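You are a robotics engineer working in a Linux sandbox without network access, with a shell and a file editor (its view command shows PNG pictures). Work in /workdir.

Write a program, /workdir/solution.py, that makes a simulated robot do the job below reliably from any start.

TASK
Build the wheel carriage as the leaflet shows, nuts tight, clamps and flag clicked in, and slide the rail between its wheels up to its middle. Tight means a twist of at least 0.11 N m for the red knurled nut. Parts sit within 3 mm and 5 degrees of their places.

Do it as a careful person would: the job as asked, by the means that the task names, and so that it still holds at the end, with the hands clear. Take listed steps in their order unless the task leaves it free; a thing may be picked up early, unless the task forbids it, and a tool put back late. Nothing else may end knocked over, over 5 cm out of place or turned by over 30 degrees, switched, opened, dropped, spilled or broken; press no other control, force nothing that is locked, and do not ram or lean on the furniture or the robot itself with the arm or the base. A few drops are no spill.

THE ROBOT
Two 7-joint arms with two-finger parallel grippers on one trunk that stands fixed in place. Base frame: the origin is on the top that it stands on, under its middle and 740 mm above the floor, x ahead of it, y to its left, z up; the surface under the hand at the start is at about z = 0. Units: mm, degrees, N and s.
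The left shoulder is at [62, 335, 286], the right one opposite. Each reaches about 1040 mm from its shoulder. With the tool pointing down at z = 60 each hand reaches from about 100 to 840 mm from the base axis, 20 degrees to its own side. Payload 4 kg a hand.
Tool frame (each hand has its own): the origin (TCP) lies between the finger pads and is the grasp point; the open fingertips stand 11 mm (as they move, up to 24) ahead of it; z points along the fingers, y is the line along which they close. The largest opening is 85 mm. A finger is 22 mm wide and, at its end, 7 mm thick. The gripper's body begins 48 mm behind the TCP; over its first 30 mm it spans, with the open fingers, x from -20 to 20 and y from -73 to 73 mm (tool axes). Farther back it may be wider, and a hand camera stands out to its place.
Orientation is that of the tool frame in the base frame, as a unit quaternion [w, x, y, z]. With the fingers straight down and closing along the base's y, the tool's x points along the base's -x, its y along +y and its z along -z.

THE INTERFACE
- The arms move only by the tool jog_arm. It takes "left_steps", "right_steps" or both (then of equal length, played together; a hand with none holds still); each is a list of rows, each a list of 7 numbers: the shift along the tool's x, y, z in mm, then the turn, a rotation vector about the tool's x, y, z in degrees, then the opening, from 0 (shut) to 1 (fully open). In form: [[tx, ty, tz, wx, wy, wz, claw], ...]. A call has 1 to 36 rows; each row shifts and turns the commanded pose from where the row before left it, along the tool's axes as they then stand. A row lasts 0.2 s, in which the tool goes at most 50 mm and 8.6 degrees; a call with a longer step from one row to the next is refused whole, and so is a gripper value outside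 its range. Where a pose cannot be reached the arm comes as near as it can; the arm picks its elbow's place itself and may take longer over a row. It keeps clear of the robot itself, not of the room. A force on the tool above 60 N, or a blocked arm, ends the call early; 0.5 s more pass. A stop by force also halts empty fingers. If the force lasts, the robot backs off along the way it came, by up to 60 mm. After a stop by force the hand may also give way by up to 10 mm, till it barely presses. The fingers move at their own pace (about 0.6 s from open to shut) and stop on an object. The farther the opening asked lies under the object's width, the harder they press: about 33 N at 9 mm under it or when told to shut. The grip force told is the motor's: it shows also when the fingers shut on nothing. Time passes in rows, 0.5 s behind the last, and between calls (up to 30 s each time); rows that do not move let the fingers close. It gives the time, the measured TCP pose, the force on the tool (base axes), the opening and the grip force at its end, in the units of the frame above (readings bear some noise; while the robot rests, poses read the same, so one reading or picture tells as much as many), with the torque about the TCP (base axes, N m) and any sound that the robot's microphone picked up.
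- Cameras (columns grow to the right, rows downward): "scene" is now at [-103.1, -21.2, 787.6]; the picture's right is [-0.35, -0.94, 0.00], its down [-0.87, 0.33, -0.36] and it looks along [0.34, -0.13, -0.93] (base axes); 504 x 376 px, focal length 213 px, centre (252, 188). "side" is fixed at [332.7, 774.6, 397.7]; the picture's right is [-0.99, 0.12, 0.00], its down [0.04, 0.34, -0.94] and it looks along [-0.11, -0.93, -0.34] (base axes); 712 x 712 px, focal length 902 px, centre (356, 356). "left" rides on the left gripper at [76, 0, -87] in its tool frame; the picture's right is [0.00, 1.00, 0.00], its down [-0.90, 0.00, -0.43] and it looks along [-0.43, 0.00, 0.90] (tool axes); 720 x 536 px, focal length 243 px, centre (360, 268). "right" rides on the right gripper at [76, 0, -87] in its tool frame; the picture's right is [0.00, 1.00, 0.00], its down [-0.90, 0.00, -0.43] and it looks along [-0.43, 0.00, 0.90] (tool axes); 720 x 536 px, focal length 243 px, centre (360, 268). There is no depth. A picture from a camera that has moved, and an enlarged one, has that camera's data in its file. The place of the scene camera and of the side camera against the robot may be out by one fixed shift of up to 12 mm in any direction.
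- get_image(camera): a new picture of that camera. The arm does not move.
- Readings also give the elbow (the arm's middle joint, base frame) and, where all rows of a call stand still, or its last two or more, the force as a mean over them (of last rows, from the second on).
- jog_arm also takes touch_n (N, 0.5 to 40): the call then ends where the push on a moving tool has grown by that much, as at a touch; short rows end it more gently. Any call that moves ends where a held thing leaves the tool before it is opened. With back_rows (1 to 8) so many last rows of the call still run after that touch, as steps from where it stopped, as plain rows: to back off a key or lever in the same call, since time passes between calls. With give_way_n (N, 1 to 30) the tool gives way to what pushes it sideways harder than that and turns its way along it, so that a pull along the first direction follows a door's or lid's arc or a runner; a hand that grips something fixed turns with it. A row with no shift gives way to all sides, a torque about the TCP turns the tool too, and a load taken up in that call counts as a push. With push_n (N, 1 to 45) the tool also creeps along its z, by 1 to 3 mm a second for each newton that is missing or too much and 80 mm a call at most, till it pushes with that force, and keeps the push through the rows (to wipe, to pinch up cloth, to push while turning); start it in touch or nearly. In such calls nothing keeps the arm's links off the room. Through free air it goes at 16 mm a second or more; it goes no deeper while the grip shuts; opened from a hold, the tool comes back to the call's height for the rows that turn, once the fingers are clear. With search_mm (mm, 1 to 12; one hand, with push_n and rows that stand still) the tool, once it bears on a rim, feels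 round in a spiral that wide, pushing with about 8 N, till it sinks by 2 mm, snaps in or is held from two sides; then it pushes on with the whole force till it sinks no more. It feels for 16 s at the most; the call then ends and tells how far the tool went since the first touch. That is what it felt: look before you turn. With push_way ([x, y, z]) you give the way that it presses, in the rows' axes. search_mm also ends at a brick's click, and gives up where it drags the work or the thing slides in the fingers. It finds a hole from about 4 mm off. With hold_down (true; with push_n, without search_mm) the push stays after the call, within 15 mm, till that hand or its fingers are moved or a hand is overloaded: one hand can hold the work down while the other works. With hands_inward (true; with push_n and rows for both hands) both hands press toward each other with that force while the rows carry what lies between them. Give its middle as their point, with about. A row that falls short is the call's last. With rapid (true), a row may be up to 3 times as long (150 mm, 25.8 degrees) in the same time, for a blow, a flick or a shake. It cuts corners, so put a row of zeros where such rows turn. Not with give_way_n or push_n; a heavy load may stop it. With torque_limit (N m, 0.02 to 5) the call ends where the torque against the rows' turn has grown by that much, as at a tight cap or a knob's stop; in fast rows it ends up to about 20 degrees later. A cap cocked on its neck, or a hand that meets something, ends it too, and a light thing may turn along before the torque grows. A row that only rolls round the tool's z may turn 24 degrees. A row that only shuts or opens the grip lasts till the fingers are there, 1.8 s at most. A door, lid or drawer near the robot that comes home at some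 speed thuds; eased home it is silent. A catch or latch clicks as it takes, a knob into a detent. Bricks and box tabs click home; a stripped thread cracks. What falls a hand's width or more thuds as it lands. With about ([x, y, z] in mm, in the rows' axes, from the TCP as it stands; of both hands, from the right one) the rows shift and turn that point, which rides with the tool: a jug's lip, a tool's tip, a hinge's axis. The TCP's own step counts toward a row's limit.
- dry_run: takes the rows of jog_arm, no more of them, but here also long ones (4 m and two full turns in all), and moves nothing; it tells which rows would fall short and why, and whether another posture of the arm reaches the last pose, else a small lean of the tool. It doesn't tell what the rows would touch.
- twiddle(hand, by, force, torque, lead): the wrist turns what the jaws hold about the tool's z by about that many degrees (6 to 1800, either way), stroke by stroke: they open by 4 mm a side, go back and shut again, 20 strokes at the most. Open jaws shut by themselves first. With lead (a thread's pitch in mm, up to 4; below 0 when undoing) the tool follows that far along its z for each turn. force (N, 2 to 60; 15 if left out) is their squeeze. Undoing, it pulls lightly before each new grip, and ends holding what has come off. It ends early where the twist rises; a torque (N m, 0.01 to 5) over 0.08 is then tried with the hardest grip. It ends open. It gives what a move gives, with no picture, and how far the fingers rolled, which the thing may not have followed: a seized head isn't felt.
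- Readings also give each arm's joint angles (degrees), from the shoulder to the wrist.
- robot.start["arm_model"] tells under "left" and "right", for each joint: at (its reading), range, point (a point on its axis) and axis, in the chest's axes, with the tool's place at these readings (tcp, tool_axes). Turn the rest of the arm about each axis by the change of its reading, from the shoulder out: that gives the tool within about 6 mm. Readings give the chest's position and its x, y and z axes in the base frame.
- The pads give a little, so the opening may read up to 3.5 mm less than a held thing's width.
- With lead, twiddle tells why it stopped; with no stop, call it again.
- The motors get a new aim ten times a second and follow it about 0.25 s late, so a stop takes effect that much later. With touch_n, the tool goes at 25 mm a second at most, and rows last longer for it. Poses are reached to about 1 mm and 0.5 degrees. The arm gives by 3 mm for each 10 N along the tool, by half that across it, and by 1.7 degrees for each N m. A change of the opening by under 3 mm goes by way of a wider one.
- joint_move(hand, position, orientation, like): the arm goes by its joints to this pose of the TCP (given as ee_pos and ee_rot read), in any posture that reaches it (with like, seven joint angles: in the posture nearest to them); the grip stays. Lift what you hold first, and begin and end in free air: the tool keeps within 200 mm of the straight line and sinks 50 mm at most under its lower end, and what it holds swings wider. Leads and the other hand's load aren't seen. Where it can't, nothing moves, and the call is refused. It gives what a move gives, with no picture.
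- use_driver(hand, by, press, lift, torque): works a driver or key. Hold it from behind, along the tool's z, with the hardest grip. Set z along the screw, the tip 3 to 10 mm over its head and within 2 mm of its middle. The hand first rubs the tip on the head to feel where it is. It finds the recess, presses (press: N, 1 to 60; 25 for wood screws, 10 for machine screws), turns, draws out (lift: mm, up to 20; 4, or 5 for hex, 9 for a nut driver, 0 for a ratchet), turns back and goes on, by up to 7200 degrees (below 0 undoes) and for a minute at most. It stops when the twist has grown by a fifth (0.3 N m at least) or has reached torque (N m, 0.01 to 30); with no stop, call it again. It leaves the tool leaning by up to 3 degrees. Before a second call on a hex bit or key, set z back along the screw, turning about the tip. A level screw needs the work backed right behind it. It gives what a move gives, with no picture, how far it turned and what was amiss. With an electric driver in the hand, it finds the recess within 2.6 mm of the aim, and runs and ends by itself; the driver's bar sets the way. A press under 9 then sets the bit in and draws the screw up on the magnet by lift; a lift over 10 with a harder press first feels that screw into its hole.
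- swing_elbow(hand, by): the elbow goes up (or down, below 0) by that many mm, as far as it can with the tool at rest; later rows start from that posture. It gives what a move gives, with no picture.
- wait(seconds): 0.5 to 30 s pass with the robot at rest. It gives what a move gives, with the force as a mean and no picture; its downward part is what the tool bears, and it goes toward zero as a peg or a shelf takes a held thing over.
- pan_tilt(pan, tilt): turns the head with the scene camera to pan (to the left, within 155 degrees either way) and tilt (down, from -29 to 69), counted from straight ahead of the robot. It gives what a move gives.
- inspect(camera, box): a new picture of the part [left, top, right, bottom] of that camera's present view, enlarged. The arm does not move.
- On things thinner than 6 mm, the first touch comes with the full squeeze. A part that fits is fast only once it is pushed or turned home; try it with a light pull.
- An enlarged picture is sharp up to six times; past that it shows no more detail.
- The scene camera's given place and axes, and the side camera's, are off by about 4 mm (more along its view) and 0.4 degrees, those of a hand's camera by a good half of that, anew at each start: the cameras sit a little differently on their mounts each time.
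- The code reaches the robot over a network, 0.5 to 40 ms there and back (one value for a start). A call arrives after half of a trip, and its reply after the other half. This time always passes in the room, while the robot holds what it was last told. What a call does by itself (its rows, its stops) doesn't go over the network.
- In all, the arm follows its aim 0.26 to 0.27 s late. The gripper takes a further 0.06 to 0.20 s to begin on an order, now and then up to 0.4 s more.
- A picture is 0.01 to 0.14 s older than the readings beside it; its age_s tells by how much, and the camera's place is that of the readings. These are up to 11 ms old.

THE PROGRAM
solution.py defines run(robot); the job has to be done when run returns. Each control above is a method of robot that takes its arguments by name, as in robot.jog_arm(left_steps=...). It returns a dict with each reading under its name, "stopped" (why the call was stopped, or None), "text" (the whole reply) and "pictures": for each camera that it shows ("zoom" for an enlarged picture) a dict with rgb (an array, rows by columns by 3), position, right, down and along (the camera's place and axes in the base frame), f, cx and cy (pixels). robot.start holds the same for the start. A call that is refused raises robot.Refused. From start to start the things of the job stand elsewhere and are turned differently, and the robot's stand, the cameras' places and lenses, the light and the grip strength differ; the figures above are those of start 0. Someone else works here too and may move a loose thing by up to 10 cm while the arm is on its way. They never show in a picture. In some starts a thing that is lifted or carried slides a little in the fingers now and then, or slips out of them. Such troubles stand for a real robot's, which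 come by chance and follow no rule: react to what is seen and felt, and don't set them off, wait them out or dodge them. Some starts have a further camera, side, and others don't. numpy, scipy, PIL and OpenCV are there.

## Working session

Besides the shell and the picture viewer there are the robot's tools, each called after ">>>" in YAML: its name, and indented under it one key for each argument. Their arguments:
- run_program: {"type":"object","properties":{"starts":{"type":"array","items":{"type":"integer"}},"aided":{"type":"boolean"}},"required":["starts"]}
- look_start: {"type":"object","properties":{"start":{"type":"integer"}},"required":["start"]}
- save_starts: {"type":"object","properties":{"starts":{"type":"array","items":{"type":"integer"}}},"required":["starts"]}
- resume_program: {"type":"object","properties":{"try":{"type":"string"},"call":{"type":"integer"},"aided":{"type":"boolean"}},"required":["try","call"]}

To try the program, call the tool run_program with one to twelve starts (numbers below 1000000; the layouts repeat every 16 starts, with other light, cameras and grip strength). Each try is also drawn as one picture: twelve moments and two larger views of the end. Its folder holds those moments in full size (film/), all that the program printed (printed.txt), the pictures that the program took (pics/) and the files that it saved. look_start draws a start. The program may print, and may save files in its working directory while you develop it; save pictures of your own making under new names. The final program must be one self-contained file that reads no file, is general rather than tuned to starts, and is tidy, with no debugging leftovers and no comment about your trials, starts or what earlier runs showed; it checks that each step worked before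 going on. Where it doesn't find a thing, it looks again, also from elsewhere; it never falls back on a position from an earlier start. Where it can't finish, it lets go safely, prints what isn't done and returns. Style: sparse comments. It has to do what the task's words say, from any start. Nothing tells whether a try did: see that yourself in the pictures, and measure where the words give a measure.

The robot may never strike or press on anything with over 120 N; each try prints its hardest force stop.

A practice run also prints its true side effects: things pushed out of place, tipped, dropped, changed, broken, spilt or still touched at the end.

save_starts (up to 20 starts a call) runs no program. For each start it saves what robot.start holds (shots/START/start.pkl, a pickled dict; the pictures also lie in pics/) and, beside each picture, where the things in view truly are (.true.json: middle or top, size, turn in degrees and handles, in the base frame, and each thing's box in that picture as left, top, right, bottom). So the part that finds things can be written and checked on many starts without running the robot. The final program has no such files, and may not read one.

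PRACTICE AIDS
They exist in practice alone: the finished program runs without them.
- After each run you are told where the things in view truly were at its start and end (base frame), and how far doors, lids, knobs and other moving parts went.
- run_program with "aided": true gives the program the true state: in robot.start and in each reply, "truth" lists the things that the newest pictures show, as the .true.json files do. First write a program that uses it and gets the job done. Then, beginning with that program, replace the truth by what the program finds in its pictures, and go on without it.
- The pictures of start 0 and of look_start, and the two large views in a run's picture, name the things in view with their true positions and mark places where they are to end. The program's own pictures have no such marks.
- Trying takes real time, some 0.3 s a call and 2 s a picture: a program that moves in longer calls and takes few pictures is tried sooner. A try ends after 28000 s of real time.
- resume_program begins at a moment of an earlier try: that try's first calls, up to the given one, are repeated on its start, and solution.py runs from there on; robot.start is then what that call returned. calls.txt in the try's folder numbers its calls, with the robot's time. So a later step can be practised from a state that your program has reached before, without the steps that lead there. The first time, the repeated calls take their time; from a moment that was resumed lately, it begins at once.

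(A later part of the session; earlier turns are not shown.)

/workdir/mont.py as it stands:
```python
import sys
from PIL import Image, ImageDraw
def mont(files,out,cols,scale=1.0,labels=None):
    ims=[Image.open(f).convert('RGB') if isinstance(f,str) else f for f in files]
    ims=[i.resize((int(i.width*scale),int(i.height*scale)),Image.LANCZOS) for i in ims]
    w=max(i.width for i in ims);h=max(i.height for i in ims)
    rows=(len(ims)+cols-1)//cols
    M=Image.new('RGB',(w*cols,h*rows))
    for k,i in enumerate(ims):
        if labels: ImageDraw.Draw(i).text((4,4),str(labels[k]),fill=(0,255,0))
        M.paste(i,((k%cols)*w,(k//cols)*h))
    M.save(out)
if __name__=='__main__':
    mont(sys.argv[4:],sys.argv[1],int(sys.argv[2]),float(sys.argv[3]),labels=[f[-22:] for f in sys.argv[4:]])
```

```bash
cd /workdir; cat dev/p2* dev/p3*
```

```text
# ---------------------------------------------------------------- arms

UPPER_ARM, FOREARM, WRIST = 420.8, 314.4, 309.5
FULL_OPENING = 85.0


def tip_length(opening):
    """How far the fingertips stand ahead of the TCP."""
    return np.interp(opening, [0, 18, 24, 40, 58, 68, 85], [24.3, 24.3, 23.9, 22.6, 19.5, 17.1, 11.0])


def hand_boxes(opening):
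    """One half of the hand: x, y and z ranges in the tool frame, and the berth that each box is given."""
    w, t = opening / 2, tip_length(opening)
    return [((-11, 11), (w, w + 7), (t - 38, t), 0),
            ((-8, 8), (w + 7, w + 13), (t - 38, t - 6), 0),
            ((-14, 14), (w, w + 24), (t - 49, t - 38), 2),
            ((-19, 19), (max(w - 10, 0), min(w + 36, 70)), (-48, t - 49), 2),
            ((-20, 20), (0, min(w + 46, 72)), (-90, -48), 3),
            ((-36, 36), (0, 36), (-140, -90), 4),
            ((-53, -28), (0, 18), (-120, -80), 4),
            ((38, 102), (0, 16), (-125, -83), 4),
            ((0, 92), (0, 42), (-205, -155), 6),
            ((-40, 40), (0, 40), (-350, -140), 10)]


@functools.lru_cache(None)
def hand_shape(opening):
    """Points on the hand's surface in the tool frame, with their berths as a fourth column."""
    points = []
    for *ranges, berth in hand_boxes(opening):
        grid = np.array(list(itertools.product(*(np.linspace(a, b, int((b - a) / (5 + 4 * berth)) + 2) for a, b in ranges))))
        outer = np.isclose(grid[:, :, None], ranges).any((1, 2)) & (grid[:, 1] > 0)
        points.append(np.c_[grid[outer], np.full(outer.sum(), berth)])
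    half = np.vstack(points)
    return np.vstack([half, half * [1, -1, 1, 1]])


def swing_and_yaw(T):
    swing = swing_to(-UP, T[:3, 2])
    return rotvec(swing), bearing(swing[:3, :3].T @ T[:3, 0])


class Arm:
    def __init__(self, robot, side):
        self.robot, self.side = robot, side
        self.sign = 1 if side == "left" else -1
        self.model = {key: np.array(value) for key, value in robot.start["arm_model"][side].items()}
        self.chest = shift(*robot.start["chest position"])
        self.shoulder = moved(self.chest, [*self.model["point"][0, :2], self.model["point"][1, 2]])
        self.camera_error = np.zeros(6)
        self.bench = self.carriage = None
        self.parked = False
        self.opening = FULL_OPENING
        self.note(robot.start)
        self.lose_aim()

    def note(self, reply):
        self.reply = reply
        w, x, y, z = reply[self.side + "_ee_rot"]
        self.pose = shift(*reply[self.side + "_ee_pos"]) @ turn(*np.degrees(Rotation.from_quat([x, y, z, w]).as_rotvec()))
        self.force = np.array(reply[self.side + "_ft_force"])
        self.torque = np.array(reply[self.side + "_torque"])
        self.width = reply[self.side + "_grip_width"]
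        self.joints = np.array(reply[self.side + "_joint angles"])
        return reply

    def lose_aim(self):
        """The commanded pose is known only from the readings; doubt is its variance in x, y, z and turn."""
        self.aim, self.doubt = self.pose, np.full(4, 4.0)

    def reach(self, T):
        return T[:3, 3] - WRIST * T[:3, 2] - self.shoulder

    def posture(self, T):
        """Joint angles with the elbow up, and how far (mm or degrees) they keep from their limits."""
        reach = self.reach(T)
        distance, azimuth = norm(reach), bearing(reach)
        elbow = np.arccos(np.clip((distance ** 2 - UPPER_ARM ** 2 - FOREARM ** 2) / (2 * UPPER_ARM * FOREARM), -1, 1))
        lift = np.degrees(np.arctan2(norm(reach[:2]), reach[2]) - np.arctan2(FOREARM * np.sin(elbow), UPPER_ARM + FOREARM * np.cos(elbow)))
        W = (turn(z=azimuth) @ turn(y=lift + np.degrees(elbow))).T @ T @ turn(z=180)
        j5, j6, j7 = bearing(W[:2, 2]), angle_between(W[:3, 2], UP), bearing([-W[2, 0], W[2, 1]])
        if abs(j5) > 120:
            j5, j6, j7 = wrap(j5 + 180), -j6, wrap(j7 + 180)
        joints = np.array([-self.sign * azimuth, lift, 0.0, np.degrees(elbow), self.sign * j5, j6, self.sign * j7])
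        return joints, min(distance - 246, 725 - distance, 113 - abs(j6), 165 - abs(j7))

    def chain(self, joints):
        """A point on each joint's axis, the axes, and the tool's pose."""
        T, points, axes = self.chest, [], []
        for point, axis, angle in zip(self.model["point"], self.model["axis"], joints - self.model["at"]):
            points.append(moved(T, point))
            axes.append(T[:3, :3] @ axis)
            step = turn(*axis * angle)
            T = T @ at(step, point - step[:3, :3] @ point)
        tool = shift(*self.model["tcp"])
        tool[:3, :3] = self.model["tool_axes"].T
        return np.array(points), np.array(axes), T @ tool

    def track(self, joints, goal):
        """The joint angles after a row to goal; the arm gets there with the least motion of its joints."""
        for _ in range(2):
            points, axes, T = self.chain(joints)
            jacobian = np.vstack([np.cross(axes, T[:3, 3] - points).T / 1000, axes.T])
            miss = np.r_[np.degrees(goal[:3, 3] - T[:3, 3]) / 1000, rotvec(goal @ inv(T))]
            joints = joints + jacobian.T @ np.linalg.solve(jacobian @ jacobian.T + 1e-5 * np.eye(6), miss)
        return joints

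    def leeway(self, joints):
        low, high = self.model["range"].T
        return np.minimum(joints - low, high - joints).min()

    def links(self, joints):
        """The upper arm and the forearm as points with berths."""
        points = self.chain(joints)[0]
        line = np.vstack([np.linspace(points[1], points[3], 5)[1:], np.linspace(points[3], points[5], 4)[1:]])
        return np.c_[line, np.full(len(line), 55)]

    def swing_elbow(self):
        self.note(self.robot.swing_elbow(hand=self.side, by=200))

    def within_reach(self, T):
        """The pose, shifted on its level till the wrist is neither too near the shoulder nor too far."""
        reach = self.reach(T)
        near, far = (np.sqrt(max(d ** 2 - reach[2] ** 2, 0)) for d in (250, 722))
        radius = norm(reach[:2])
        return shift(*heading(bearing(reach)) * (np.clip(radius, max(near, 150), max(far, 150)) - radius)) @ T

    def rows(self, poses):
        rows, last = [], self.aim
        for T in poses:
            step = inv(last) @ T
            rows.append([float(v) for v in (*step[:3, 3], *rotvec(step), np.clip(self.opening / FULL_OPENING, 0, 1))])
            last = T
        return {self.side + "_steps": rows}

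    def can_follow(self, poses):
        some = poses[::-(len(poses) // 36 + 1)][::-1]
        return "would fall short" not in self.robot.dry_run(**self.rows(some))["text"]

    def follow(self, poses, still=0, **options):
        """Plays one row a pose, then some still rows. Gives the reason of a stop, or None."""
        poses = list(poses) or [self.aim]
        poses += [poses[-1]] * still
        for k in range(0, len(poses), 36):
            part, start = poses[k:k + 36], self.aim
            self.note(self.robot.jog_arm(**self.rows(part), **options))
            stopped = self.reply["stopped"] or ("out of reach" if "out of reach" in self.reply["text"] else None)
            self.aim = part[-1]
            if stopped and "row's line" in stopped:
                way = unit(part[-1][:3, 3] - start[:3, 3])
                self.aim = at(self.aim, start[:3, 3] + way * (way @ (self.pose[:3, 3] - start[:3, 3])))
                self.doubt[:3] += way ** 2
            elif stopped or set(options) - {"touch_n"}:
                self.lose_aim()
            if stopped:
                return stopped
        return None

    def steps(self, start, goal, pace=40.0, turning=7.5):
        rotation = rotvec(inv(start) @ goal)
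        way = goal[:3, 3] - start[:3, 3]
        n = int(np.ceil(max(norm(way) / pace, norm(rotation) / turning, 1)))
        return [at(start @ turn(*rotation * k / n), start[:3, 3] + way * k / n) for k in range(1, n + 1)]

    def line(self, goal, pace=30.0, still=0, **options):
        return self.follow(self.steps(self.aim, goal, pace), still, **options)

    def settle(self):
        """At rest in free air: lets the reading correct what is believed of the commanded pose."""
        off = np.r_[self.pose[:3, 3] - self.aim[:3, 3], 0]
        twist = rotvec(inv(self.aim) @ self.pose)
        off[3] = 2 * norm(twist)
        self.doubt += 0.01 + 0.5 * (abs(off) > 2)
        gain = self.doubt / (self.doubt + 0.3)
        self.doubt *= 1 - gain
        self.aim = at(self.aim @ turn(*twist * gain[3]), self.aim[:3, 3] + (off * gain)[:3])

    def grip(self, opening, still=1):
        self.opening = opening
        self.follow([self.aim], still)
        return self.width

    def unwind(self):
        """Rolls the hand back from near the end of its last joint."""
        _, axes, T = self.chain(self.joints)
        roll = (np.clip(self.joints[6], -120, 120) - self.joints[6]) * np.sign(axes[6] @ T[:3, 2])
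        self.line(self.aim @ turn(z=roll), still=2)
        self.settle()

    def jump(self, T):
        """Goes by the joints to a pose, with the elbow up."""
        x, y, z, w = Rotation.from_matrix(T[:3, :3]).as_quat()
        try:
            self.note(self.robot.joint_move(hand=self.side, position=T[:3, 3].tolist(), orientation=[w, x, y, z],
                                            like=self.posture(T)[0].tolist()))
        except self.robot.Refused:
            return False
        self.lose_aim()
        if not self.reply["stopped"]:
            self.aim, self.doubt = T, np.full(4, 0.2)
        return not self.reply["stopped"]

    def sweep(self, start, goal, pace=36.0):
        """Poses from start to goal that keep the wrist within reach and the last joint off its stop."""
        (swing_a, yaw_a), (swing_b, yaw_b) = swing_and_yaw(start), swing_and_yaw(goal)
        azimuth_a, azimuth_b = bearing(self.reach(start)), bearing(self.reach(goal))
        turning = wrap(yaw_b - azimuth_b) - wrap(yaw_a - azimuth_a) + wrap(azimuth_b - azimuth_a)
        way = goal[:3, 3] - start[:3, 3]
        n = int(np.ceil(max(norm(way) / pace, (abs(turning) + norm(swing_b - swing_a)) / 7.5, 1)))
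        poses = [start]
        for t in np.arange(1, n + 1) / n:
            T = turn(*(swing_a + (swing_b - swing_a) * t)) @ downward([0, 0, 0], yaw_a + turning * t)
            T = at(T, start[:3, 3] + way * t)
            poses += self.steps(poses[-1], self.within_reach(T) if t < 1 else T, 48, 8.4)
        return poses[1:]

    def picture(self, box=None):
        if box is None:
            view = View(self.robot.get_image(camera=self.side)["pictures"][self.side], self.camera_error)
        else:
            view = View(self.robot.inspect(camera=self.side, box=[int(v) for v in box])["pictures"]["zoom"], self.camera_error)
        for *ranges, _ in hand_boxes(max(self.width, 0))[:5]:
            view.covers += [moved(view.tool, np.array(list(itertools.product(*ranges))) * [1, s, 1]) for s in (1, -1)]
        view.bench = self.bench
        return view

    def look(self, point, span):
        """A picture that is enlarged round a point till it is about span mm high."""
        p = moved(inv(self.pose @ MOUNT @ shift(*self.camera_error[:3])), point)
        scale = HAND_FOCUS / p[2]
        size = HAND_PICTURE / np.clip(HAND_PICTURE[1] / (span * scale), 1.2, 6)
        corner = np.clip(HAND_PICTURE / 2 + p[:2] * scale - size / 2, 0, HAND_PICTURE - size)
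        return self.picture([*corner, *(corner + size)])

# ---------------------------------------------------------------- the room

BOLTS = np.array([[0, -20.9], [22, 20.9], [-22, 20.9]])
BOLT_TIP = 64.0
JIG_BASE = block(123.4, 99.3, 1.8, 5.2, 4)
FAR = 40.0


class Solid:
    """A prism with round corners; its pose is that of the middle of its foot."""

    def __init__(self, pose, length, width, height, radius=0.0, berth=0.0):
        self.inverse, self.height, self.radius, self.berth = inv(pose), height, radius, berth
        self.core = np.array([length, width]) / 2 - radius
        self.corners = moved(pose, block(length, width, 0, height, radius))
        self.low, self.high = self.corners.min(0) - FAR - berth, self.corners.max(0) + FAR + berth

    def gap(self, points, steep=1.0):
        p = moved(self.inverse, points)
        q = abs(p[..., :2]) - self.core
        side = norm(np.maximum(q, 0), axis=-1) + np.minimum(q.max(-1), 0) - self.radius
        return np.maximum(side, steep * (abs(p[..., 2] - self.height / 2) - self.height / 2)) - self.berth


def post(pose, radius, height, berth=0.0):
    return Solid(pose, 2 * radius, 2 * radius, height, radius, berth)


def gaps(solids, poses, shape, steep=1.0):
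    """How far a shape stays from the solids and the bench at each pose. Gaps in height count steep times."""
    poses = np.array(poses)
    points = shape[:, :3] @ poses[:, :3, :3].transpose(0, 2, 1) + poses[:, None, :3, 3]
    gap = points[..., 2] * steep
    low, high = (points - shape[:, 3:]).min(1), (points + shape[:, 3:]).max(1)
    for solid in solids:
        near = np.all((high > solid.low) & (low < solid.high), 1)
        if near.any():
            gap[near] = np.minimum(gap[near], solid.gap(points[near], steep))
    return np.minimum((gap - shape[:, 3]).min(1), FAR)


def trunk(arms):
    """The robot's mast and the columns of its arms."""
    return [post(shift(), 52, 42, 3), post(shift(), 42, 87, 4), Solid(shift(-25, 0, 86), 192, 52, 22, 0, 5),
            post(shift(-10, 0, 106) @ turn(y=-14.7), 18, 330, 15), post(shift(-100, 0, 400), 40, 450, 15),
            *(post(shift(*arm.shoulder[:2]), 52, 350, 12) for arm in arms)]


def stencil(length, width, yaw, step, size):
    return paint(np.zeros((size, size), np.float32), moved(turn(z=yaw), oblong(length, width, 0))[:, :2] / step + size / 2)


def find_jig(view, around, half, step):
    """The jig is a grey oblong with bare bench round it. Its y axis points away from the robot."""
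    tint, shown = view.flat(shift(*around, 5), half, step)
    bench = bench_tint(tint[shown])
    grey = np.float32(shown & (tint[..., 1] < 0.5 * bench[1]) & (tint[..., 0] < bench[0]) & (tint[..., 2] < bench[2] - 0.1))
    wood = np.float32(~shown | (tint[..., 1] > 0.65 * bench[1]) & (tint[..., 2] > bench[2] - 0.7))
    size, best = int(120 / step) * 2 + 1, (0.0, None)
    for yaw in np.arange(-180, 0, step):
        inner = stencil(120, 96, yaw, step, size)
        ring = stencil(160, 136, yaw, step, size) - stencil(126, 102, yaw, step, size)
        score = cv2.filter2D(grey, -1, inner / inner.sum()) * cv2.filter2D(wood, -1, ring / ring.sum())
        _, top, _, cell = cv2.minMaxLoc(score)
        if top > best[0]:
            best = top, level(*(around + (np.array(cell) - np.array(score.shape[::-1]) // 2) * step), 0, yaw)
    return best[1] if best[0] > 0.7 else None


def bench_edge(view, jig, distance, half, length):
    """The middle of a straight edge beyond the jig where the bench gives way to something pale."""
    step, best = 2.0, (0.0, None)
    for yaw in np.arange(-12, 12.1, 0.75):
        frame = jig @ level(0, distance, 0, yaw)
        tint, shown = view.flat(frame, half, step)
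        limit = 0.65 * bench_tint(tint[shown])[1]
        pale, wood = np.float32(shown & (tint[..., 1] < limit) & (tint[..., 0] > -0.05)), np.float32(tint[..., 1] >= limit)
        edge = (np.roll(pale, -1, 0) + np.roll(pale, -5, 0)) * (np.roll(wood, 1, 0) + np.roll(wood, 4, 0)) / 4
        edge[:6] = edge[-6:] = 0
        _, top, _, cell = cv2.minMaxLoc(cv2.blur(edge, (int(length / step), 1), borderType=cv2.BORDER_CONSTANT))
        if top > best[0]:
            best = top, frame @ shift(*(np.array(cell) - np.array(edge.shape[::-1]) // 2) * step)
    return best[1] if best[0] * length > 150 else None


def find_furniture(view, jig):
    """The leaflet on its stand and the wall behind it."""
    foot, wall = bench_edge(view, jig, 230, (440, 90), 420), bench_edge(view, jig, 430, (800, 100), 1600)
    if foot is None or wall is None:
        return None
    return [Solid(foot @ turn(x=-31) @ shift(y=100), 440, 200, 325, 0, 4), Solid(wall @ shift(y=100), 4000, 200, 1500, 0, 10)]
```

```bash
cd /workdir; cat dev/p4*
```

```text
# ---------------------------------------------------------------- the parts

Grip = collections.namedtuple("Grip", "direction width length low high lowest price", defaults=[0.0])


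def ramp(x, low, high):
    return np.clip((x - low) / (high - low), 0, 1)


class Kind:
    """A kind of part, in a frame at the middle of its underside.

    solids: convex bodies; cue: what shows their outline; marks: outlines on its faces, as (normal, outlines, cue).
    looks: from a pixel's tint against the bench's to its likeness. period: after what turn it is the same; 0 if round.
    grips: pairs of faces that the pads may take, with the lowest place of the fingertips.
    tumbles: the other ways in which it can lie.
    """

    def __init__(self, name, count, solids, cue, looks, period, grips, marks=(), tumbles=()):
        self.name, self.count, self.solids, self.cue, self.looks, self.period = name, count, solids, cue, looks, period
        self.grips, self.marks = grips, list(marks)
        corners = np.vstack(solids)
        self.size = np.ptp(corners, axis=0)
        self.middle = self.size[2] / 2 * UP
        self.radius = norm(corners[:, :2], axis=1).max()
        self.ring, self.large = period <= 60, self.radius > 30
        self.skin = np.unique(np.round(np.vstack([corners * [t, 1, 1] for t in (1, 0.7, 0.35, 0)]) / 2), axis=0) * 2
        self.rests = [(self.resting(shift()), period)] + [(self.resting(T), 360) for T in tumbles]

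    def bottom(self, pose):
        return moved(pose, np.vstack(self.solids))[:, 2].min()

    def resting(self, T):
        T = T @ shift(*-self.middle)
        return raised(T, -self.bottom(T))

    def copies(self, pose):
        """The poses that look the same."""
        return [pose @ turn(z=angle) for angle in range(0, 360, self.period or 15)]


def pale(r, y, light):
    return ramp(-y, 0.08, 0.2) * (abs(r) < 0.35)


def ivory(r, y, light):
    """Lighter or warmer than the grey tray."""
    return ramp(y + 0.25 * np.maximum(light + 0.15, 0), -0.35, -0.3) * ramp(-y, 0.09, 0.15) * ramp(light, -0.9, -0.5) * (abs(r) < 0.3)


def blue(r, y, light):
    return ramp(-r, 0.3, 0.45) * ramp(-y, 0.5, 0.6)


def on_both_ends(radius, height, cue):
    return [(UP, [disc(radius, height)], cue), (-UP, [disc(radius, 0)], cue)]


SIDE, END, HEAD = turn(y=90), turn(x=90), turn(x=180)
FLAG_SLOT, CLAMP_SLOTS = (0, 18.56), [(29, -14), (-29, -14)]
SLOTS = [oblong(7.9, 4.2, 6, centre=FLAG_SLOT), *(oblong(5.1, 11.1, 6, centre=c) for c in CLAMP_SLOTS)]
GROOVE = np.array([[-1.6, 10, 11], [1.6, 10, 11], [1.6, 10, 19], [-1.6, 10, 19]])

SPACER = Kind("round spacer", 5, [lathe((5.5, 0), (5.8, 0.3), (5.8, 9.7), (5.5, 10))], "grey", pale, 0,
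              [Grip(0, 11.7, 4, 0, 10, 1.2)], on_both_ends(3.2, 10, "dark"), [SIDE])
HEX = Kind("hex spacer", 1, [lathe((6.9, 0), (6.9, 9.7), (6.5, 10), corners=6, phase=30)], "brass",
           lambda r, y, light: ramp(y - r, 0.1, 0.2) * (r < 0.3), 60,
           [Grip(90, 12, 7, 0, 10, 1.2), Grip(0, 13.6, 3, 0, 10, 1.2, 8)], on_both_ends(3.2, 10, "dark"), [SIDE])
WHEEL = Kind("guide wheel", 3, [lathe((9.7, 0), (12, 2.3), (12, 7.7), (9.7, 10))], "dark",
             lambda r, y, light: np.maximum(ramp(-light, 0.5, 0.8) * (abs(r) < 0.35), pale(r, y, light)), 0,
             [Grip(0, 24, 4, 2, 8, 1.2)], on_both_ends(8, 10, "light"), [SIDE])
NUT = Kind("red knurled nut", 3, [lathe((8.65, 4.5), (8.65, 12)), lathe((5, 0), (5, 4.5))], "red",
           lambda r, y, light: ramp(r, 0.3, 0.5) * (y < -0.1), 0,
           [Grip(0, 18, 4, 4, 12, 2.5)], on_both_ends(3.1, 12, "dark"), [SIDE, HEAD])
CLAMP = Kind("belt clamp", 2, [block(12.6, 20, 6, 20, 0.4), block(4.6, 10.6, 0, 6)], "red",
             lambda r, y, light: ramp(r, 0.25, 0.4) * (y > -0.05), 180,
             [Grip(a, width, length, 6, 20, lowest) for a, width, length in ((0, 20, 13), (90, 13, 20)) for lowest in (9, 13.5)],
             [(UP, [oblong(3.6, 18, 20)], "dark"), *((heading(a), [moved(turn(z=a - 90), GROOVE)], "dark") for a in (90, -90))],
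             [SIDE, END, HEAD])
FLAG = Kind("sensor flag", 1, [block(14, 12, 6, 17, 0.6), block(12, 2, 17, 30), block(7.4, 3.7, 0, 6)], None, ivory, 180,
            [Grip(0, 12, 14, 6, 17, 8.5), Grip(90, 14, 12, 6, 17, 8.5)], tumbles=[SIDE, END])
PLATE = Kind("top plate", 1, [block(80, 58, 0, 6, 1)], "blue", blue, 360, [Grip(a, 58, 18, 0, 6, -5) for a in (0, 180)],
             [(UP, [*(disc(3.14, 6, centre=b) for b in BOLTS), *SLOTS], "dark")])
RAIL = Kind("slotted rail", 1, [np.vstack([block(200, 17, 0, 20), block(200, 20, 1.5, 18.5)])], "blue", blue, 180, [Grip(0, 20, 18, 0, 20, 2)])
KINDS = [RAIL, PLATE, WHEEL, NUT, CLAMP, HEX, SPACER, FLAG]


class Thing:
    """A loose part. While it is held, hold is the tool's pose in its frame."""

    def __init__(self, kind, pose, score=0.0):
        self.kind, self.pose, self.score, self.hold = kind, pose, score, None

    @property
    def middle(self):
        return moved(self.pose, self.kind.middle)

    @property
    def tilt(self):
        return angle_between(self.pose[:3, 2], UP)

    def meets(self, other):
        return norm((self.middle - other.middle)[:2]) < (40 if self.kind is other.kind and self.kind.large else 11)

    @property
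    def bodies(self):
        return [moved(self.pose, solid) for solid in self.kind.solids]

    @property
    def solid(self):
        size = self.kind.size
        return Solid(self.pose, *size, radius=min(size[:2]) / 2 * self.kind.ring, berth=0.5)


def match(view, kind, near, floors, reach):
    """Scores the ways in which a part could rest within reach of a point. Gives unlike (score, pose), the best first."""
    extent = norm(kind.size)
    per_mm = min(45 / extent + 0.5, view.pixels_per_mm(near))
    shrink = per_mm / view.pixels_per_mm(near)
    half, slack, rim = int(0.8 * extent * per_mm) + 6, int(reach * per_mm) + 1, 2 * int(1.5 * per_mm + 0.5) + 1
    corner = view.project(near) * shrink - half - slack
    window = cv2.warpAffine(cv2.GaussianBlur(view.likeness(kind), (0, 0), 0.4 / shrink),
                            np.c_[shrink * np.eye(2), (shrink - 1) / 2 - corner], (2 * (half + slack),) * 2)
    if kind.ring:
        window = cv2.morphologyEx(window, cv2.MORPH_CLOSE, cv2.getStructuringElement(cv2.MORPH_ELLIPSE, (int(4 * per_mm) * 2 + 1,) * 2))
    found = []
    for floor, (number, (rest, period)) in itertools.product(floors, enumerate(kind.rests)):
        height = floor + moved(rest, kind.middle)[2]
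        start = view.onto(view.project(near), height)
        for yaw in np.arange(0, period or 1, min(12, 400 / extent)):
            T = level(*start[:2], floor, yaw) @ rest
            inner = np.zeros((2 * half,) * 2, np.float32)
            for solid in kind.solids:
                paint(inner, view.project(moved(T, solid)) * shrink - corner - slack)
            ring = cv2.dilate(inner, np.ones((rim, rim))) - inner
            _, score, _, cell = cv2.minMaxLoc(cv2.matchTemplate(window, inner / inner.sum() - 0.7 * ring / ring.sum(), cv2.TM_CCORR))
            there = view.onto(view.project(start) + (np.array(cell) - slack) / shrink, height)
            found.append((score + 0.08 * (number == 0), shift(*there - start) @ T, number, yaw, period or 1))
    best = []
    for one in sorted(found, key=lambda one: -one[0]):
        alike = [other for other in best if other[2] == one[2]]
        if len(alike) < 2 and all(abs(wrap(one[3] - other[3], one[4])) > 40 for other in alike):
            best.append(one)
    return [one[:2] for one in best if one[0] > best[0][0] - 0.2]


def spot(view, kinds, covers, floors):
    """The parts that a picture shows whole. floors(kind, point) gives the levels on which one may rest."""
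    hidden, found = view.hidden(covers), []
    hidden[[0, -1]] = hidden[:, [0, -1]] = True
    for kind in kinds:
        mask = np.uint8(view.likeness(kind) > 0.5)
        mask = cv2.morphologyEx(mask, cv2.MORPH_OPEN, np.ones((3, 3) if kind is not FLAG else (5, 5)))
        mask = cv2.morphologyEx(mask, cv2.MORPH_CLOSE, np.ones((7, 7)))
        for contour in cv2.findContours(mask, cv2.RETR_EXTERNAL, cv2.CHAIN_APPROX_NONE)[0]:
            rim = contour[:, 0]
            near = np.r_[cv2.minAreaRect(np.float32(view.onto(rim + 0.5, kind.middle[2])[:, :2]))[0], kind.middle[2]]
            area = cv2.contourArea(contour) / view.pixels_per_mm(near) ** 2 / np.prod(np.sort(kind.size)[1:])
            if 0.2 < area < 3 and hidden[rim[:, 1], rim[:, 0]].mean() < 0.03 and norm(near - view.eye) < 600:
                ways = match(view, kind, near, floors(kind, near), 6)
                score, pose = max(ways, key=lambda way: way[0] + 0.2 * (kind.ring and way[1][2, 2] > 0.9))
                if score > (0.7 if kind.large else 0.55):
                    found.append(Thing(kind, pose, score))
    return found


def refine(views, kind, pose, doubt, axes=None, reaches=(2.5, 1.2, 0.5), covers=()):
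    """Fits a part's pose to the pictures. doubt: how far it may be out along and about the given axes."""
    frame = at(shift() if axes is None else axes, moved(pose, kind.middle))
    free, rest = np.flatnonzero(doubt), inv(frame) @ pose

    def pose_of(x):
        step = np.zeros(6)
        step[free] = x
        return frame @ shift(*step[:3]) @ turn(*step[3:]) @ rest

    shape = [(kind.solids, kind.cue)] + facing(views, kind, pose)
    x, share = fit_edges(views, shape, pose_of, np.zeros(len(free)), reaches, lambda x: 0.4 * x / np.array(doubt)[free], covers)
    return share, pose_of(x)


def facing(views, kind, pose):
    """The marks that all the cameras see."""
    return [(outlines, cue) for normal, outlines, cue in kind.marks
            if all(angle_between(view.eye - pose[:3, 3], pose[:3, :3] @ normal) < 55 for view in views)]


def in_and_round(view, image, pose, solids):
    """The means of a map of the picture inside some bodies and just outside them."""
    inner, shown = np.zeros(image.shape, np.uint8), ~view.hidden()
    for solid in solids:
        paint(inner, view.project(moved(pose, solid)))
    rim = 2 * int(1.5 * view.pixels_per_mm(pose[:3, 3]) + 0.5) + 1
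    outer = cv2.dilate(inner, np.ones((rim, rim))) > inner
    return [image[part & shown].sum() / max((part & shown).sum(), 30) for part in (inner > 0, outer)]


def presence(view, kind, pose):
    """From 0 to 1, how well the picture shows the part at this pose."""
    inside, outside = in_and_round(view, view.likeness(kind), pose, kind.solids)
    return inside - 0.7 * outside


def marked(view, kind, pose):
    """How clearly the part's marks stand out."""
    return max((np.clip(np.subtract(*in_and_round(view, view.cue(cue), pose, outlines)), 0, 0.3)
                for outlines, cue in facing([view], kind, pose)), default=0.0)


def locate(views, kind, near, floors, reach=12):
    """A part near a point, or None. With several views it may lie askew and at any height."""
    def fit(start, tilting):
        spins = kind.period or abs(start[2, 2]) < 0.5
        doubt = [3, 3, 4 * several, 3 * tilting, 3 * tilting, 10 * bool(spins)]
        share, pose = refine(views, kind, start, doubt, reaches=(3 + kind.radius / 30, 2, 1, 0.5))
        score = np.mean([presence(view, kind, pose) + marked(view, kind, pose) for view in views])
        return Thing(kind, pose, score + 0.5 * share + 0.05 * pose[2, 2])

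    several = len(views) > 1
    fits = [(fit(start, several), start) for view in views for score, start in match(view, kind, near, floors, reach) if score > 0.4]
    thing, start = max(fits, key=lambda one: one[0].score, default=(None, None))
    if thing is None or thing.score < (0.95 if kind.ring else 0.7):
        return None
    if several and angle_between(thing.pose[2, :3], start[2, :3]) < 5:
        return fit(shift(*thing.middle) @ swing_to(thing.pose[:3, :3] @ start[2, :3], UP) @ shift(*-thing.middle) @ thing.pose, False)
    return thing
```

```bash
cd /workdir; cat dev/p5*; cat dev/log.py dev/trace.py dev/ed.py dev/t_see.py; ls runs
```

```text
# ---------------------------------------------------------------- getting about

Option = collections.namedtuple("Option", "price arm poses opening part hold grip", defaults=[None] * 4)


def bolt_shapes(lows):
    return [lathe((2.55, low), (2.55, BOLT_TIP - 1), (1.55, BOLT_TIP), corners=16, centre=b)
            for b, low in zip(BOLTS, lows) if low < BOLT_TIP]


def shortage(have, want):
    return np.maximum(want - have, 0) / want


class Cell:
    """The two arms, what stands round them, and how they get about. One arm works while the other is parked."""

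    def __init__(self, robot):
        self.robot = robot
        self.arms = [Arm(robot, "right"), Arm(robot, "left")]
        self.trunk, self.furniture = trunk(self.arms), []
        self.things, self.held = [], None
        self.wanted = {kind: kind.count for kind in KINDS}
        self.jig, self.fixtures, self.carriage_height = None, [], 68

    def known(self, only=None):
        """The loose parts: the likeliest of those seen. Where two kinds claim a spot, the plainer one has it."""
        chosen = []
        for kind in KINDS:
            free = [thing for thing in self.things if thing.kind is kind and not any(thing.meets(other) for other in chosen)]
            chosen += sorted(free, key=lambda thing: -thing.score)[:self.wanted[kind]]
        return [thing for thing in chosen if only in (None, thing.kind)]

    def surroundings(self, but=None):
        loose = [thing.solid for thing in self.known() if thing is not but and thing is not self.held]
        return [*self.trunk, *self.furniture, *self.fixtures, Solid(self.jig, 124, 100, 5.5), *loose]

    def solids(self, but=None):
        """Everything that stands in the way, with the carriage as one block."""
        return [*self.surroundings(but), Solid(self.jig, 92, 70, self.carriage_height)]

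    def shape(self, arm):
        hand = hand_shape(round(max(arm.opening, arm.width)))
        if self.held is None or arm is not self.arm:
            return hand
        points = moved(inv(self.held.hold), self.held.kind.skin)
        return np.vstack([hand, np.c_[points, np.zeros(len(points))]])

    def routes(self, arm, goal, least):
        """Ways to a pose on which the hand stays clear, the lowest first."""
        start, solids, shape = arm.aim, self.solids(), self.shape(arm)
        wanted = min(15, gaps(solids, [start, goal], shape).min() - 3)
        for via in ([], [self.jig[:3, 3]]):
            for height in [h for h in (0, 115, 150, 200, 260, 340, 400) if h >= least]:
                a, b = (arm.within_reach(raised(T, height - T[2, 3])) if height > T[2, 3] else T for T in (start, goal))
                middle = [arm.within_reach(downward([*p[:2], max(height, 150)], bearing(p - arm.shoulder))) for p in via]
                poses = arm.steps(start, a, 30) + [a] if a is not start else []
                for p, q in itertools.pairwise([a, *middle, b]):
                    poses += arm.sweep(p, q)
                poses += [b] + arm.steps(b, goal, 30) if b is not goal else []
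                halves = [arm.steps(p, q, 20)[0] for p, q in itertools.pairwise([start, *poses])]
                if gaps(solids, poses + halves, shape).min() >= wanted:
                    yield poses

    def elbow_room(self, arm, joints):
        return gaps(self.furniture, [shift()], arm.links(joints))[0]

    def first_leg(self, arm, poses):
        """The part of a way that can be gone before the elbow has to be lifted. None if lifting would not do."""
        def fine(joints):
            return arm.leeway(joints) > 2 and self.elbow_room(arm, joints) >= room and abs(joints[2]) < twist

        room, twist = min(25, self.elbow_room(arm, arm.joints) - 3), max(50, abs(arm.joints[2]) + 10)
        joints, lifts = arm.joints, []
        for k, (last, T) in enumerate(itertools.pairwise([arm.aim, *poses])):
            joints = arm.track(joints, T)
            if not fine(joints):
                joints = arm.track(arm.posture(last)[0], T)
                lifts.append(k)
                if not fine(joints) or len(lifts) > 3:
                    return None
        return poses[:max(lifts[0] - 3, 0)] if lifts else poses

    def right_elbow(self, arm, swing=True):
        """Brings the elbow up: by a move of the joints at a height where there is room for it, else by a swing."""
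        solids, shape = self.solids(), self.shape(arm)
        for height in (190, 280, 400):
            top = arm.within_reach(raised(arm.aim, max(height - arm.aim[2, 3], 0)))
            rise = arm.steps(arm.aim, top, 30)
            line = np.linspace(functools.reduce(arm.track, rise, arm.joints), arm.posture(top)[0], 12)
            if (arm.leeway(line[0]) > 0 and gaps(solids, rise, shape).min() > min(10, gaps(solids, [arm.aim], shape)[0] - 3)
                    and gaps(solids, [arm.chain(joints)[2] for joints in line], shape).min() > 25
                    and min(self.elbow_room(arm, joints) for joints in line) > min(15, self.elbow_room(arm, arm.joints) - 3)
                    and not arm.follow(rise) and arm.jump(top)):
                return
        if swing:
            arm.swing_elbow()

    def go(self, goal, then=(), arm=None):
        """Takes an arm to a pose from which it can go on through the poses then. False if there is no way."""
        arm, heights = arm or self.arm, [0, 150, 260]
        if abs(arm.joints[2]) > 35:
            self.right_elbow(arm)
        for _ in range(6):
            ways = (poses[:-1] + arm.steps([arm.aim, *poses][-2], goal, 12, 4) for poses in self.routes(arm, goal, heights[0]))
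            way, leg = next(((way, leg) for way in ways if (leg := self.first_leg(arm, way)) is not None), (None, None))
            if way is None:
                return False
            if leg and not arm.can_follow(leg):
                del heights[0]
                if not heights:
                    return False
                continue
            arm.parked = False
            if leg and (stopped := arm.follow(leg, 1)):
                raise Trouble(f"the {arm.side} arm was stopped on its way: {stopped}")
            if leg is way:
                arm.settle()
                return not then or arm.can_follow(list(then))
            self.right_elbow(arm)
        return False

    def unfold(self, arm):
        """An arm that stands bent the other way round is brought into the usual posture."""
        if arm.joints[1] < 0 and abs(wrap(arm.joints[0] - arm.posture(arm.pose)[0][0])) > 90:
            arm.line(raised(arm.aim, 400 - arm.aim[2, 3]))
            self.right_elbow(arm)

    def park(self, arm):
        if arm.parked:
            return
        spots = [downward([*(arm.shoulder + 230 * heading(a))[:2], 400], a) for a in arm.sign * np.array([80, 55, 30, 0, -25, -45, -60])]
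        room = gaps(self.furniture, spots, hand_shape(85))
        if not any(self.go(spots[k], arm=arm) for k in np.argsort(-room, kind="stable") if room[k] > 15):
            raise Trouble(f"the {arm.side} arm finds no way to its rest")
        if abs(arm.joints[2]) > 12:
            self.right_elbow(arm, swing=False)
        arm.parked = True

    def use(self, arm):
        if arm is not self.arm:
            self.park(self.arm)
            self.arm = arm

    def usable(self):
        return [self.arm] if self.held else [arm for arm in self.arms if arm.carriage is not None]

    def effort(self, arm, poses, change=2.5):
        """A price for working through these poses, or None if the arm cannot."""
        margin = min(arm.posture(T)[1] for T in poses)
        if margin < 0:
            return None
        turning = abs(wrap(bearing(poses[0][:2, 0]) - bearing(arm.aim[:2, 0])))
        return 2 * shortage(margin, 25) + (turning / 400 if arm is self.arm else change)

    def take_best(self, options):
        """Goes to the first pose of the cheapest option that is within reach."""
        for _ in range(10):
            if not options:
                break
            best = min(options, key=lambda option: option.price)
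            self.use(best.arm)
            best.arm.opening = best.opening or best.arm.opening
            if self.go(best.poses[0], best.poses[1:]):
                return best

            def likeness(other):
                return (other.arm is best.arm) * (0.3 + 3 * np.exp(-norm(rotvec(inv(other.poses[0]) @ best.poses[0])) / 25))

            options = [other._replace(price=other.price + likeness(other)) for other in options if other is not best]
        return None

    def view_from(self, point, distance, yaw=None, aside=40.0, arms=None):
        """Brings a hand camera to bear on a point, from the side of yaw if that can be."""
        options = []
        for arm in arms or self.usable():
            outward = bearing(point - arm.shoulder)
            poses = [(abs(swing) / 25 + (0 if yaw is None else abs(wrap(a - yaw)) / 25),
                      shift(*point) @ turn(*swing * heading(outward + 90)) @ downward([0, 0, 0], a) @ shift(-aside, 0, -distance))
                     for a in (yaw or 0) + np.arange(0, 360, 30) for swing in (0, -12, 12, -25, 25, -38)]
            poses = [(price + effort, T) for price, T in poses if (effort := self.effort(arm, [T])) is not None]
            if poses:
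                room = gaps(self.solids(), [T for _, T in poses], self.shape(arm))
                options += [Option(price + 3 * shortage(gap, 25), arm, [T]) for (price, T), gap in zip(poses, room) if gap > 5]
        return self.take_best(options) is not None

    def find_workplace(self):
        picture = self.robot.start["pictures"]["scene"]
        for pan in (-25, 25, 0, None):
            view = View(picture)
            self.jig = find_jig(view, np.array([400, 0]), (340, 600), 4)
            self.furniture = None if self.jig is None else find_furniture(view, self.jig)
            if self.furniture:
                return
            if pan is not None:
                for arm in self.arms:
                    arm.follow(arm.sweep(arm.aim, arm.within_reach(at(arm.aim, [*(arm.aim[:2, 3] + arm.shoulder[:2]) / 2, 480]))))
                self.robot.pan_tilt(pan=pan, tilt=65)
                picture = self.robot.get_image(camera="scene")["pictures"]["scene"]
        raise Trouble("the jig and the leaflet are not to be seen")

    def calibrate(self, arm):
        """Finds the jig and how the arm's camera sits, from pictures taken round the jig."""
        views, outward = [], bearing(self.jig[:3, 3] - arm.shoulder)
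        for yaw, distance, aside in ((110, 135, 60), (35, 110, 15), (-35, 135, 60), (-110, 110, 15)):
            if self.view_from(self.jig[:3, 3] + 20 * UP, distance, outward + arm.sign * -yaw, aside, [arm]):
                views.append(arm.look(self.jig[:3, 3] + 15 * UP, 200))
                if len(views) == 1:
                    seen = find_jig(views[0], self.jig[:2, 3], (110, 110), 1.5)
                    self.jig = self.jig if seen is None else seen
        if len(views) < 3:
            return False

        def adjust(x):
            for view in views:
                view.correct(x[3:])

        fits = [fit_edges(views, [([JIG_BASE], "grey"), (bolt_shapes([16] * 3), "light")], lambda x: level(x[0], x[1], 0, x[2]),
                          [*self.jig[:2, 3], bearing(self.jig[:2, 0]) + flip, *np.zeros(6)], [5, 2.5, 1, 0.5],
                          lambda x: np.r_[x[3:6] / 5, x[6:] / 0.6], adjust=adjust) for flip in (0, 180)]
        x, share = max(fits, key=lambda fit: fit[1])
        if share < 0.5:
            return False
        arm.camera_error = x[3:]
        arm.bench = bench_tint(tints(views[0].rgb))
        arm.carriage = level(x[0], x[1], 0, x[2])
        self.jig = level(x[0], x[1], 0, wrap(x[2] + 90, 180) - 90)
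        return True

# dev logging
import pickle as _pk, time as _time, os as _os, traceback as _tb
np.set_printoptions(precision=1, suppress=True, linewidth=200)
_LOG = open('log.txt', 'w', buffering=1)
_N = {'call': 0, 'pic': 0, 't': 0.0, 't0': _time.time()}
def log(*a):
    print(f"[{_N['call']} {_N['t']:.0f}s]", *a, file=_LOG)
def keep(name, view, **more):
    d = {k: v for k, v in view.__dict__.items() if k not in ('maps', 'rgb')}
    d['jpg'] = cv2.imencode('.png', view.rgb[..., ::-1])[1]; d.update(more)
    _pk.dump(d, open(name + '.pkl', 'wb'))
class Spy:
    def __init__(self, robot):
        self._r = robot; self.truth = None
    def __getattr__(self, name):
        f = getattr(self._r, name)
        if name in ('start', 'Refused'): return f
        def call(**k):
            _N['call'] += 1
            try: r = f(**k)
            except Exception as e:
                log('REFUSED', name, str(e)[:200]); raise
            _N['t'] = r.get('time_s', _N['t'])
            if r.get('truth'): self.truth = r['truth']['things'] if isinstance(r['truth'], dict) else r['truth']
            t = r['text']
            if name == 'dry_run':
                if 'would fall short' in t: log('dry', list(k)[0], t[:260].replace('\n', ' '))
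            else:
                extra = [l for l in t.split('\n') if l and not l.startswith(('left_', 'right_', 'chest', 'head', 'time_s', 'left joints', 'right joints'))]
                extra = [l for l in extra if "row's line" not in l]
                if extra and name not in ('inspect', 'get_image'): log(name, ' | '.join(extra)[:300])
            return r
        return call
def _traced(cls, name, after):
    f = getattr(cls, name)
    def g(self, *a, **k):
        r = f(self, *a, **k); after(self, r, *a, **k); return r
    setattr(cls, name, g)
def _pic(arm, view, *a, **k):
    _N['pic'] += 1; keep(f"v{_N['pic']:03d}", view, truth=arm.robot.truth, width=arm.width, side=arm.side, call=_N['call']); view.name = f"v{_N['pic']:03d}"
_traced(Arm, 'picture', _pic)
def ps(T):
    s, y = swing_and_yaw(T); return f"{T[:3,3]} yaw {y:.0f} swing {norm(s):.0f}"
def _go(cell, r, goal, then=(), arm=None):
    a = arm or cell.arm
    log('go', a.side, ps(goal), r, 'off', a.pose[:3,3]-goal[:3,3], 'J', a.joints.round().astype(int))
_traced(Cell, 'go', _go)

# dev tracing
def _wrap(cls, name, before=None, after=None):
    f = getattr(cls, name)
    def g(self, *a, **k):
        s = before(self, *a, **k) if before else None
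        r = f(self, *a, **k)
        if after: after(self, r, s, *a, **k)
        return r
    setattr(cls, name, g)
def _last(): return f"v{_N['pic']:03d}"
def _th(t): return f"{t.kind.name.split()[-1]} {t.middle} tilt {t.tilt:.0f} yaw {bearing(t.pose[:2,0]):.0f} sc {t.score:.2f}"
def _note(**k):
    with open('fits.pkl', 'ab') as f: _pk.dump(dict(view=_last(), **k), f)
_wrap(Handler, 'scan', after=lambda c, r, s, *a: log('scan', _last(), [len(c.known(k)) for k in KINDS]))
_wrap(Handler, 'examine', after=lambda c, r, s, t: (log('examine', _last(), r, _th(t)), _note(what='examine', kind=t.kind.name, pose=t.pose, ok=r)))
def _best(c, r, s, options):
    if r is None or r.hold is not None or r.part is not None:
        log('best', None if r is None else f"{r.arm.side} price {r.price:.1f} {ps(r.poses[-1])} open {r.opening}", 'of', len(options))
_wrap(Cell, 'take_best', after=_best)
def _hold(t): return f"{moved(inv(t.hold), t.kind.middle)} r {rotvec(inv(t.hold) @ turn(x=180))}"
_wrap(Handler, 'pick', after=lambda c, r, s, t, o: log('picked', _last(), t.kind.name, 'w', c.grasped, c.arm.width, 'hold', _hold(t)))
def _ch(c, r, s, view):
    t = c.held; d = view.tool @ inv(t.hold) @ s @ inv(view.tool); p = moved(view.tool @ inv(s), t.kind.middle)
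    log('hold', _last(), 'moved', (moved(d, p) - p) @ turn(z=bearing(view.tool[:2,1]))[:3,:3], f'{norm(rotvec(d)):.1f}deg', 'w', c.arm.width, 'shares', _S[:], 'pres %.2f' % presence(view, t.kind, view.tool @ inv(t.hold)))
    _note(what='hold', kind=t.kind.name, pose=view.tool @ inv(t.hold), old=view.tool @ inv(s))
_S = []
_fe = fit_edges
def fit_edges(*a, **k):
    r = _fe(*a, **k); _S.append(round(float(r[1]), 2)); return r
_wrap(Handler, 'check_hold', lambda c, v: (_S.clear(), c.held.hold)[1], _ch)
def _mc(c, r, s, view, by_plate):
    d = inv(s) @ c.arm.carriage; log('carriage', _last(), d[:2,3], f'{bearing(d[:2,0]):.1f}deg', _S[:]); _note(what='carriage', pose=c.arm.carriage, old=s, tops=list(c.tops), plate=by_plate)
_wrap(Builder, 'measure_carriage', lambda c, *a: (_S.clear(), c.arm.carriage)[1], _mc)
_wrap(Handler, 'lower', after=lambda c, r, s, pose, pace, force: log(f'lower to {pose[2,3]:.1f} f{force}: +{r:.1f}', 'side', (c.held.pose-pose)[:2,3], 'F', c.arm.force, 'STOP' if c.arm.reply['stopped'] else ''))
_wrap(Cell, 'calibrate', after=lambda c, r, s, a: log('calibrate', a.side, r, c.jig[:2,3], a.camera_error))
_wrap(Arm, 'jump', after=lambda a, r, s, T: log('jump', a.side, r, s, a.joints.round()), before=lambda a, T: a.joints.round())
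_wrap(Arm, 'swing_elbow', after=lambda a, r, s: log('SWING', a.side, a.joints.round()))
_wrap(Handler, 'back_off', before=lambda c: log('BACK OFF'))
_init = Trouble.__init__
def _ti(self, *a): _init(self, *a); log('TROUBLE', *a); _T.append(str(a[0])[-44:])
Trouble.__init__ = _ti; _T = []
_wrap(Builder, 'attempt', before=lambda c, step, *a: log('=====', step.__name__, *[getattr(x, 'name', x) for x in a if not isinstance(x, Arm)], f"real {_time.time()-_N['t0']:.0f}"))
_run = run
def run(robot):
    try: _run(Spy(robot))
    except Exception:
        log(_tb.format_exc()); print(_tb.format_exc()[-500:])
    print(_N['call'], 'calls', round(_N['t']), 's; real', round(_time.time()-_N['t0']), _T[:8])
class F:
    def __init__(self, n):
        import glob; self.p=glob.glob(f'/workdir/dev/{n}*.py')[0]; self.s=open(self.p).read()
    def __call__(self, a, b):
        assert self.s.count(a)==1,(a,self.s.count(a)); self.s=self.s.replace(a,b); open(self.p,'w').write(self.s)
    def between(self, a, b, new):
        i=self.s.index(a); j=self.s.index(b,i+1); self.s=self.s[:i]+new+self.s[j:]; open(self.p,'w').write(self.s)
exec(open('/workdir/dev/h.py').read())
byname={k.name:k for k in KINDS}
def fits(run):
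    out=[]
    with open(run+'/fits.pkl','rb') as f:
        while True:
            try: out.append(pickle.load(f))
            except EOFError: return out
def show(run,name,F=None,crop=None):
    v=loadv(f'{run}/{name}.pkl'); im=draw(v,gamma=.7)
    for d in (F or fits(run)):
        if d['view']!=name: continue
        v2=View.__new__(View); v2.__dict__.update(v.__dict__); v2.rgb=np.array(im)
        if d['what']=='carriage': im=draw(v2,raised(d['pose'],DECK) if d['plate'] else d['pose'],[(PLATE.solids,0),(PLATE.marks[0][1],0)] if d['plate'] else [(bolt_shapes(d['tops']),0)],gamma=1,col=(255,0,255))
        else:
            k=byname[d['kind']]; im=draw(v2,d['pose'],[(k.solids,0)]+facing([v],k,d['pose']),gamma=1)
    return im
if __name__=='__main__':
    ims=[];lab=[]
    for a in sys.argv[3:]:
        if ':' in a: run,a=a.split(':'); run=glob.glob('runs/*'+run)[0] if '_' in run else sorted(glob.glob('runs/*start'+run))[-1]
        ims.append(show(run,f'v{int(a):03d}')); lab.append(run[5:]+' '+a)
    mont(ims,'v/a.png',int(sys.argv[1]),float(sys.argv[2]),labels=lab)
002_start1
003_start0
004_start0
005_start0
006_start0
007_start0
008_start0
009_start0
010_start0
011_start0
012_start0
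013_start0
014_start1
014_start2
014_start3
014_start4
014_start5
014_start6
015_start0
016_start0
017_start0
017_start1
017_start15
017_start9
018_start10
018_start11
018_start12
018_start14
018_start15
018_start4
018_start5
018_start9
019_start17
019_start21
019_start25
019_start28
```

```bash
cd /workdir; grep -v " go " runs/019_start25/log.txt | tail -50 | cut -c1-220; cat dev/h.py
```

```text
[206 279s] hold v038 moved [ 0.1 -0.2 -0. ] 0.0deg w 24.0 shares [0.82] pres 0.75
[206 279s] carriage v038 [-0.2  0.1] 0.1deg [0.82]
[207 282s] lower to 67.0 f6: +-0.2 side [ 0.9 -0.2] F [ 0.4  1.1 -0.8] 
[208 283s] lower to 58.0 f6: +4.8 side [ 0.7 -0.2] F [-0.8  0.3  0.3] STOP
[211 285s] hold v039 moved [ 0. -0. -0.] 0.0deg w 24.0 shares [0.82] pres 0.73
[211 285s] carriage v039 [-0.4 -0.1] 0.0deg [0.87]
[212 287s] lower to 67.0 f6: +0.4 side [-0.1  1.1] F [-0.4  0.1 -0.7] 
[213 289s] lower to 58.0 f6: +1.2 side [0.2 0.7] F [-0.5 -0.3  0. ] 
[214 292s] lower to 23.0 f7: +2.9 side [0.2 0.2] F [0.6 0.9 4.4] 
[216 295s] ===== thread round spacer 0 real 268
[219 298s] examine v040 True spacer [ 326.2 -414.4    5. ] tilt 0 yaw 0 sc 2.72
[222 300s] best left price 4.4 [ 325.2 -412.8   27.9] yaw -60 swing 22 open 25.7 of 94
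[226 306s] picked v041 round spacer w 11.9 11.9 hold [-6.8 -0.  20.4] r [ -0.  -22.5   0. ]
[226 306s] best None of 0
[226 306s] TROUBLE the round spacer cannot be brought to its place
[226 306s] BACK OFF
[227 309s] best None of 0
[227 309s] TROUBLE the round spacer cannot be brought to its place
[227 309s] BACK OFF
[228 310s] best None of 0
[228 310s] TROUBLE the round spacer cannot be brought to its place
[228 310s] BACK OFF
[229 311s] best None of 0
[229 311s] TROUBLE the round spacer cannot be brought to its place
[229 311s] BACK OFF
[230 312s] best None of 0
[230 312s] TROUBLE the round spacer cannot be brought to its place
[230 312s] BACK OFF
[231 313s] best None of 0
[231 313s] TROUBLE the round spacer cannot be brought to its place
[231 313s] ===== g real 283
[231 313s] BACK OFF
[232 314s] best None of 0
[232 314s] TROUBLE the round spacer cannot be brought to its place
[232 314s] BACK OFF
[233 315s] best None of 0
[233 315s] TROUBLE the round spacer cannot be brought to its place
[233 315s] BACK OFF
[234 316s] best None of 0
[234 316s] TROUBLE the round spacer cannot be brought to its place
[234 316s] BACK OFF
[235 317s] best None of 0
[235 317s] TROUBLE the round spacer cannot be brought to its place
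[235 317s] BACK OFF
[236 318s] best None of 0
[236 318s] TROUBLE the round spacer cannot be brought to its place
[236 318s] BACK OFF
[237 319s] best None of 0
[237 319s] TROUBLE the round spacer cannot be brought to its place
[237 319s] ===== park real 288
"""dev helpers: exec the parts, load views, draw."""
import glob, pickle, sys, os
import numpy as np
os.chdir('/workdir')
for _f in sorted(glob.glob('dev/p[0-9]_*.py')): exec(compile(open(_f).read(), _f, 'exec'), globals())
sys.path.insert(0, '/workdir')
from mont import mont
from PIL import Image, ImageDraw
np.set_printoptions(precision=2, suppress=True, linewidth=200)
def loadv(f, err=None):
    d = pickle.load(open(f, 'rb'))
    if 'jpg' in d: d['rgb'] = cv2.imdecode(d.pop('jpg'), 1)[..., ::-1].copy()
    if 'told' in d:
        v = View.__new__(View); v.__dict__.update(d); v.maps = {}
        if err is not None: v.correct(np.array(err, float))
        return v
    return View(d, None if err is None else np.array(err, float))
def draw(view, T=None, shape=(), covers=(), gamma=0.7, pts=None, col=(0,255,0)):
    im = (255*(view.rgb/255.)**gamma).astype(np.uint8).copy()
    for solids, cue in shape:
        p, n = outline(view, T, solids, covers)
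        if len(p):
            for u in view.project(moved(T, p)): cv2.circle(im, (int(u[0]), int(u[1])), 0, col, -1)
    if pts is not None:
        for u in view.project(np.array(pts, float).reshape(-1,3)): cv2.circle(im, (int(u[0]), int(u[1])), 2, (255,0,255), -1)
    return Image.fromarray(im)
def tri(obs):
    A=np.zeros((3,3));b=np.zeros(3)
    for v,uv in obs:
        d=unit(v.camera[:3,:3]@np.r_[(np.array(uv)-v.centre)/v.f,1]);M=np.eye(3)-np.outer(d,d);A+=M;b+=M@v.eye
    return np.linalg.solve(A,b)
E0=[0.65,1.81,0.77,-0.11,-0.06,0.17]
```

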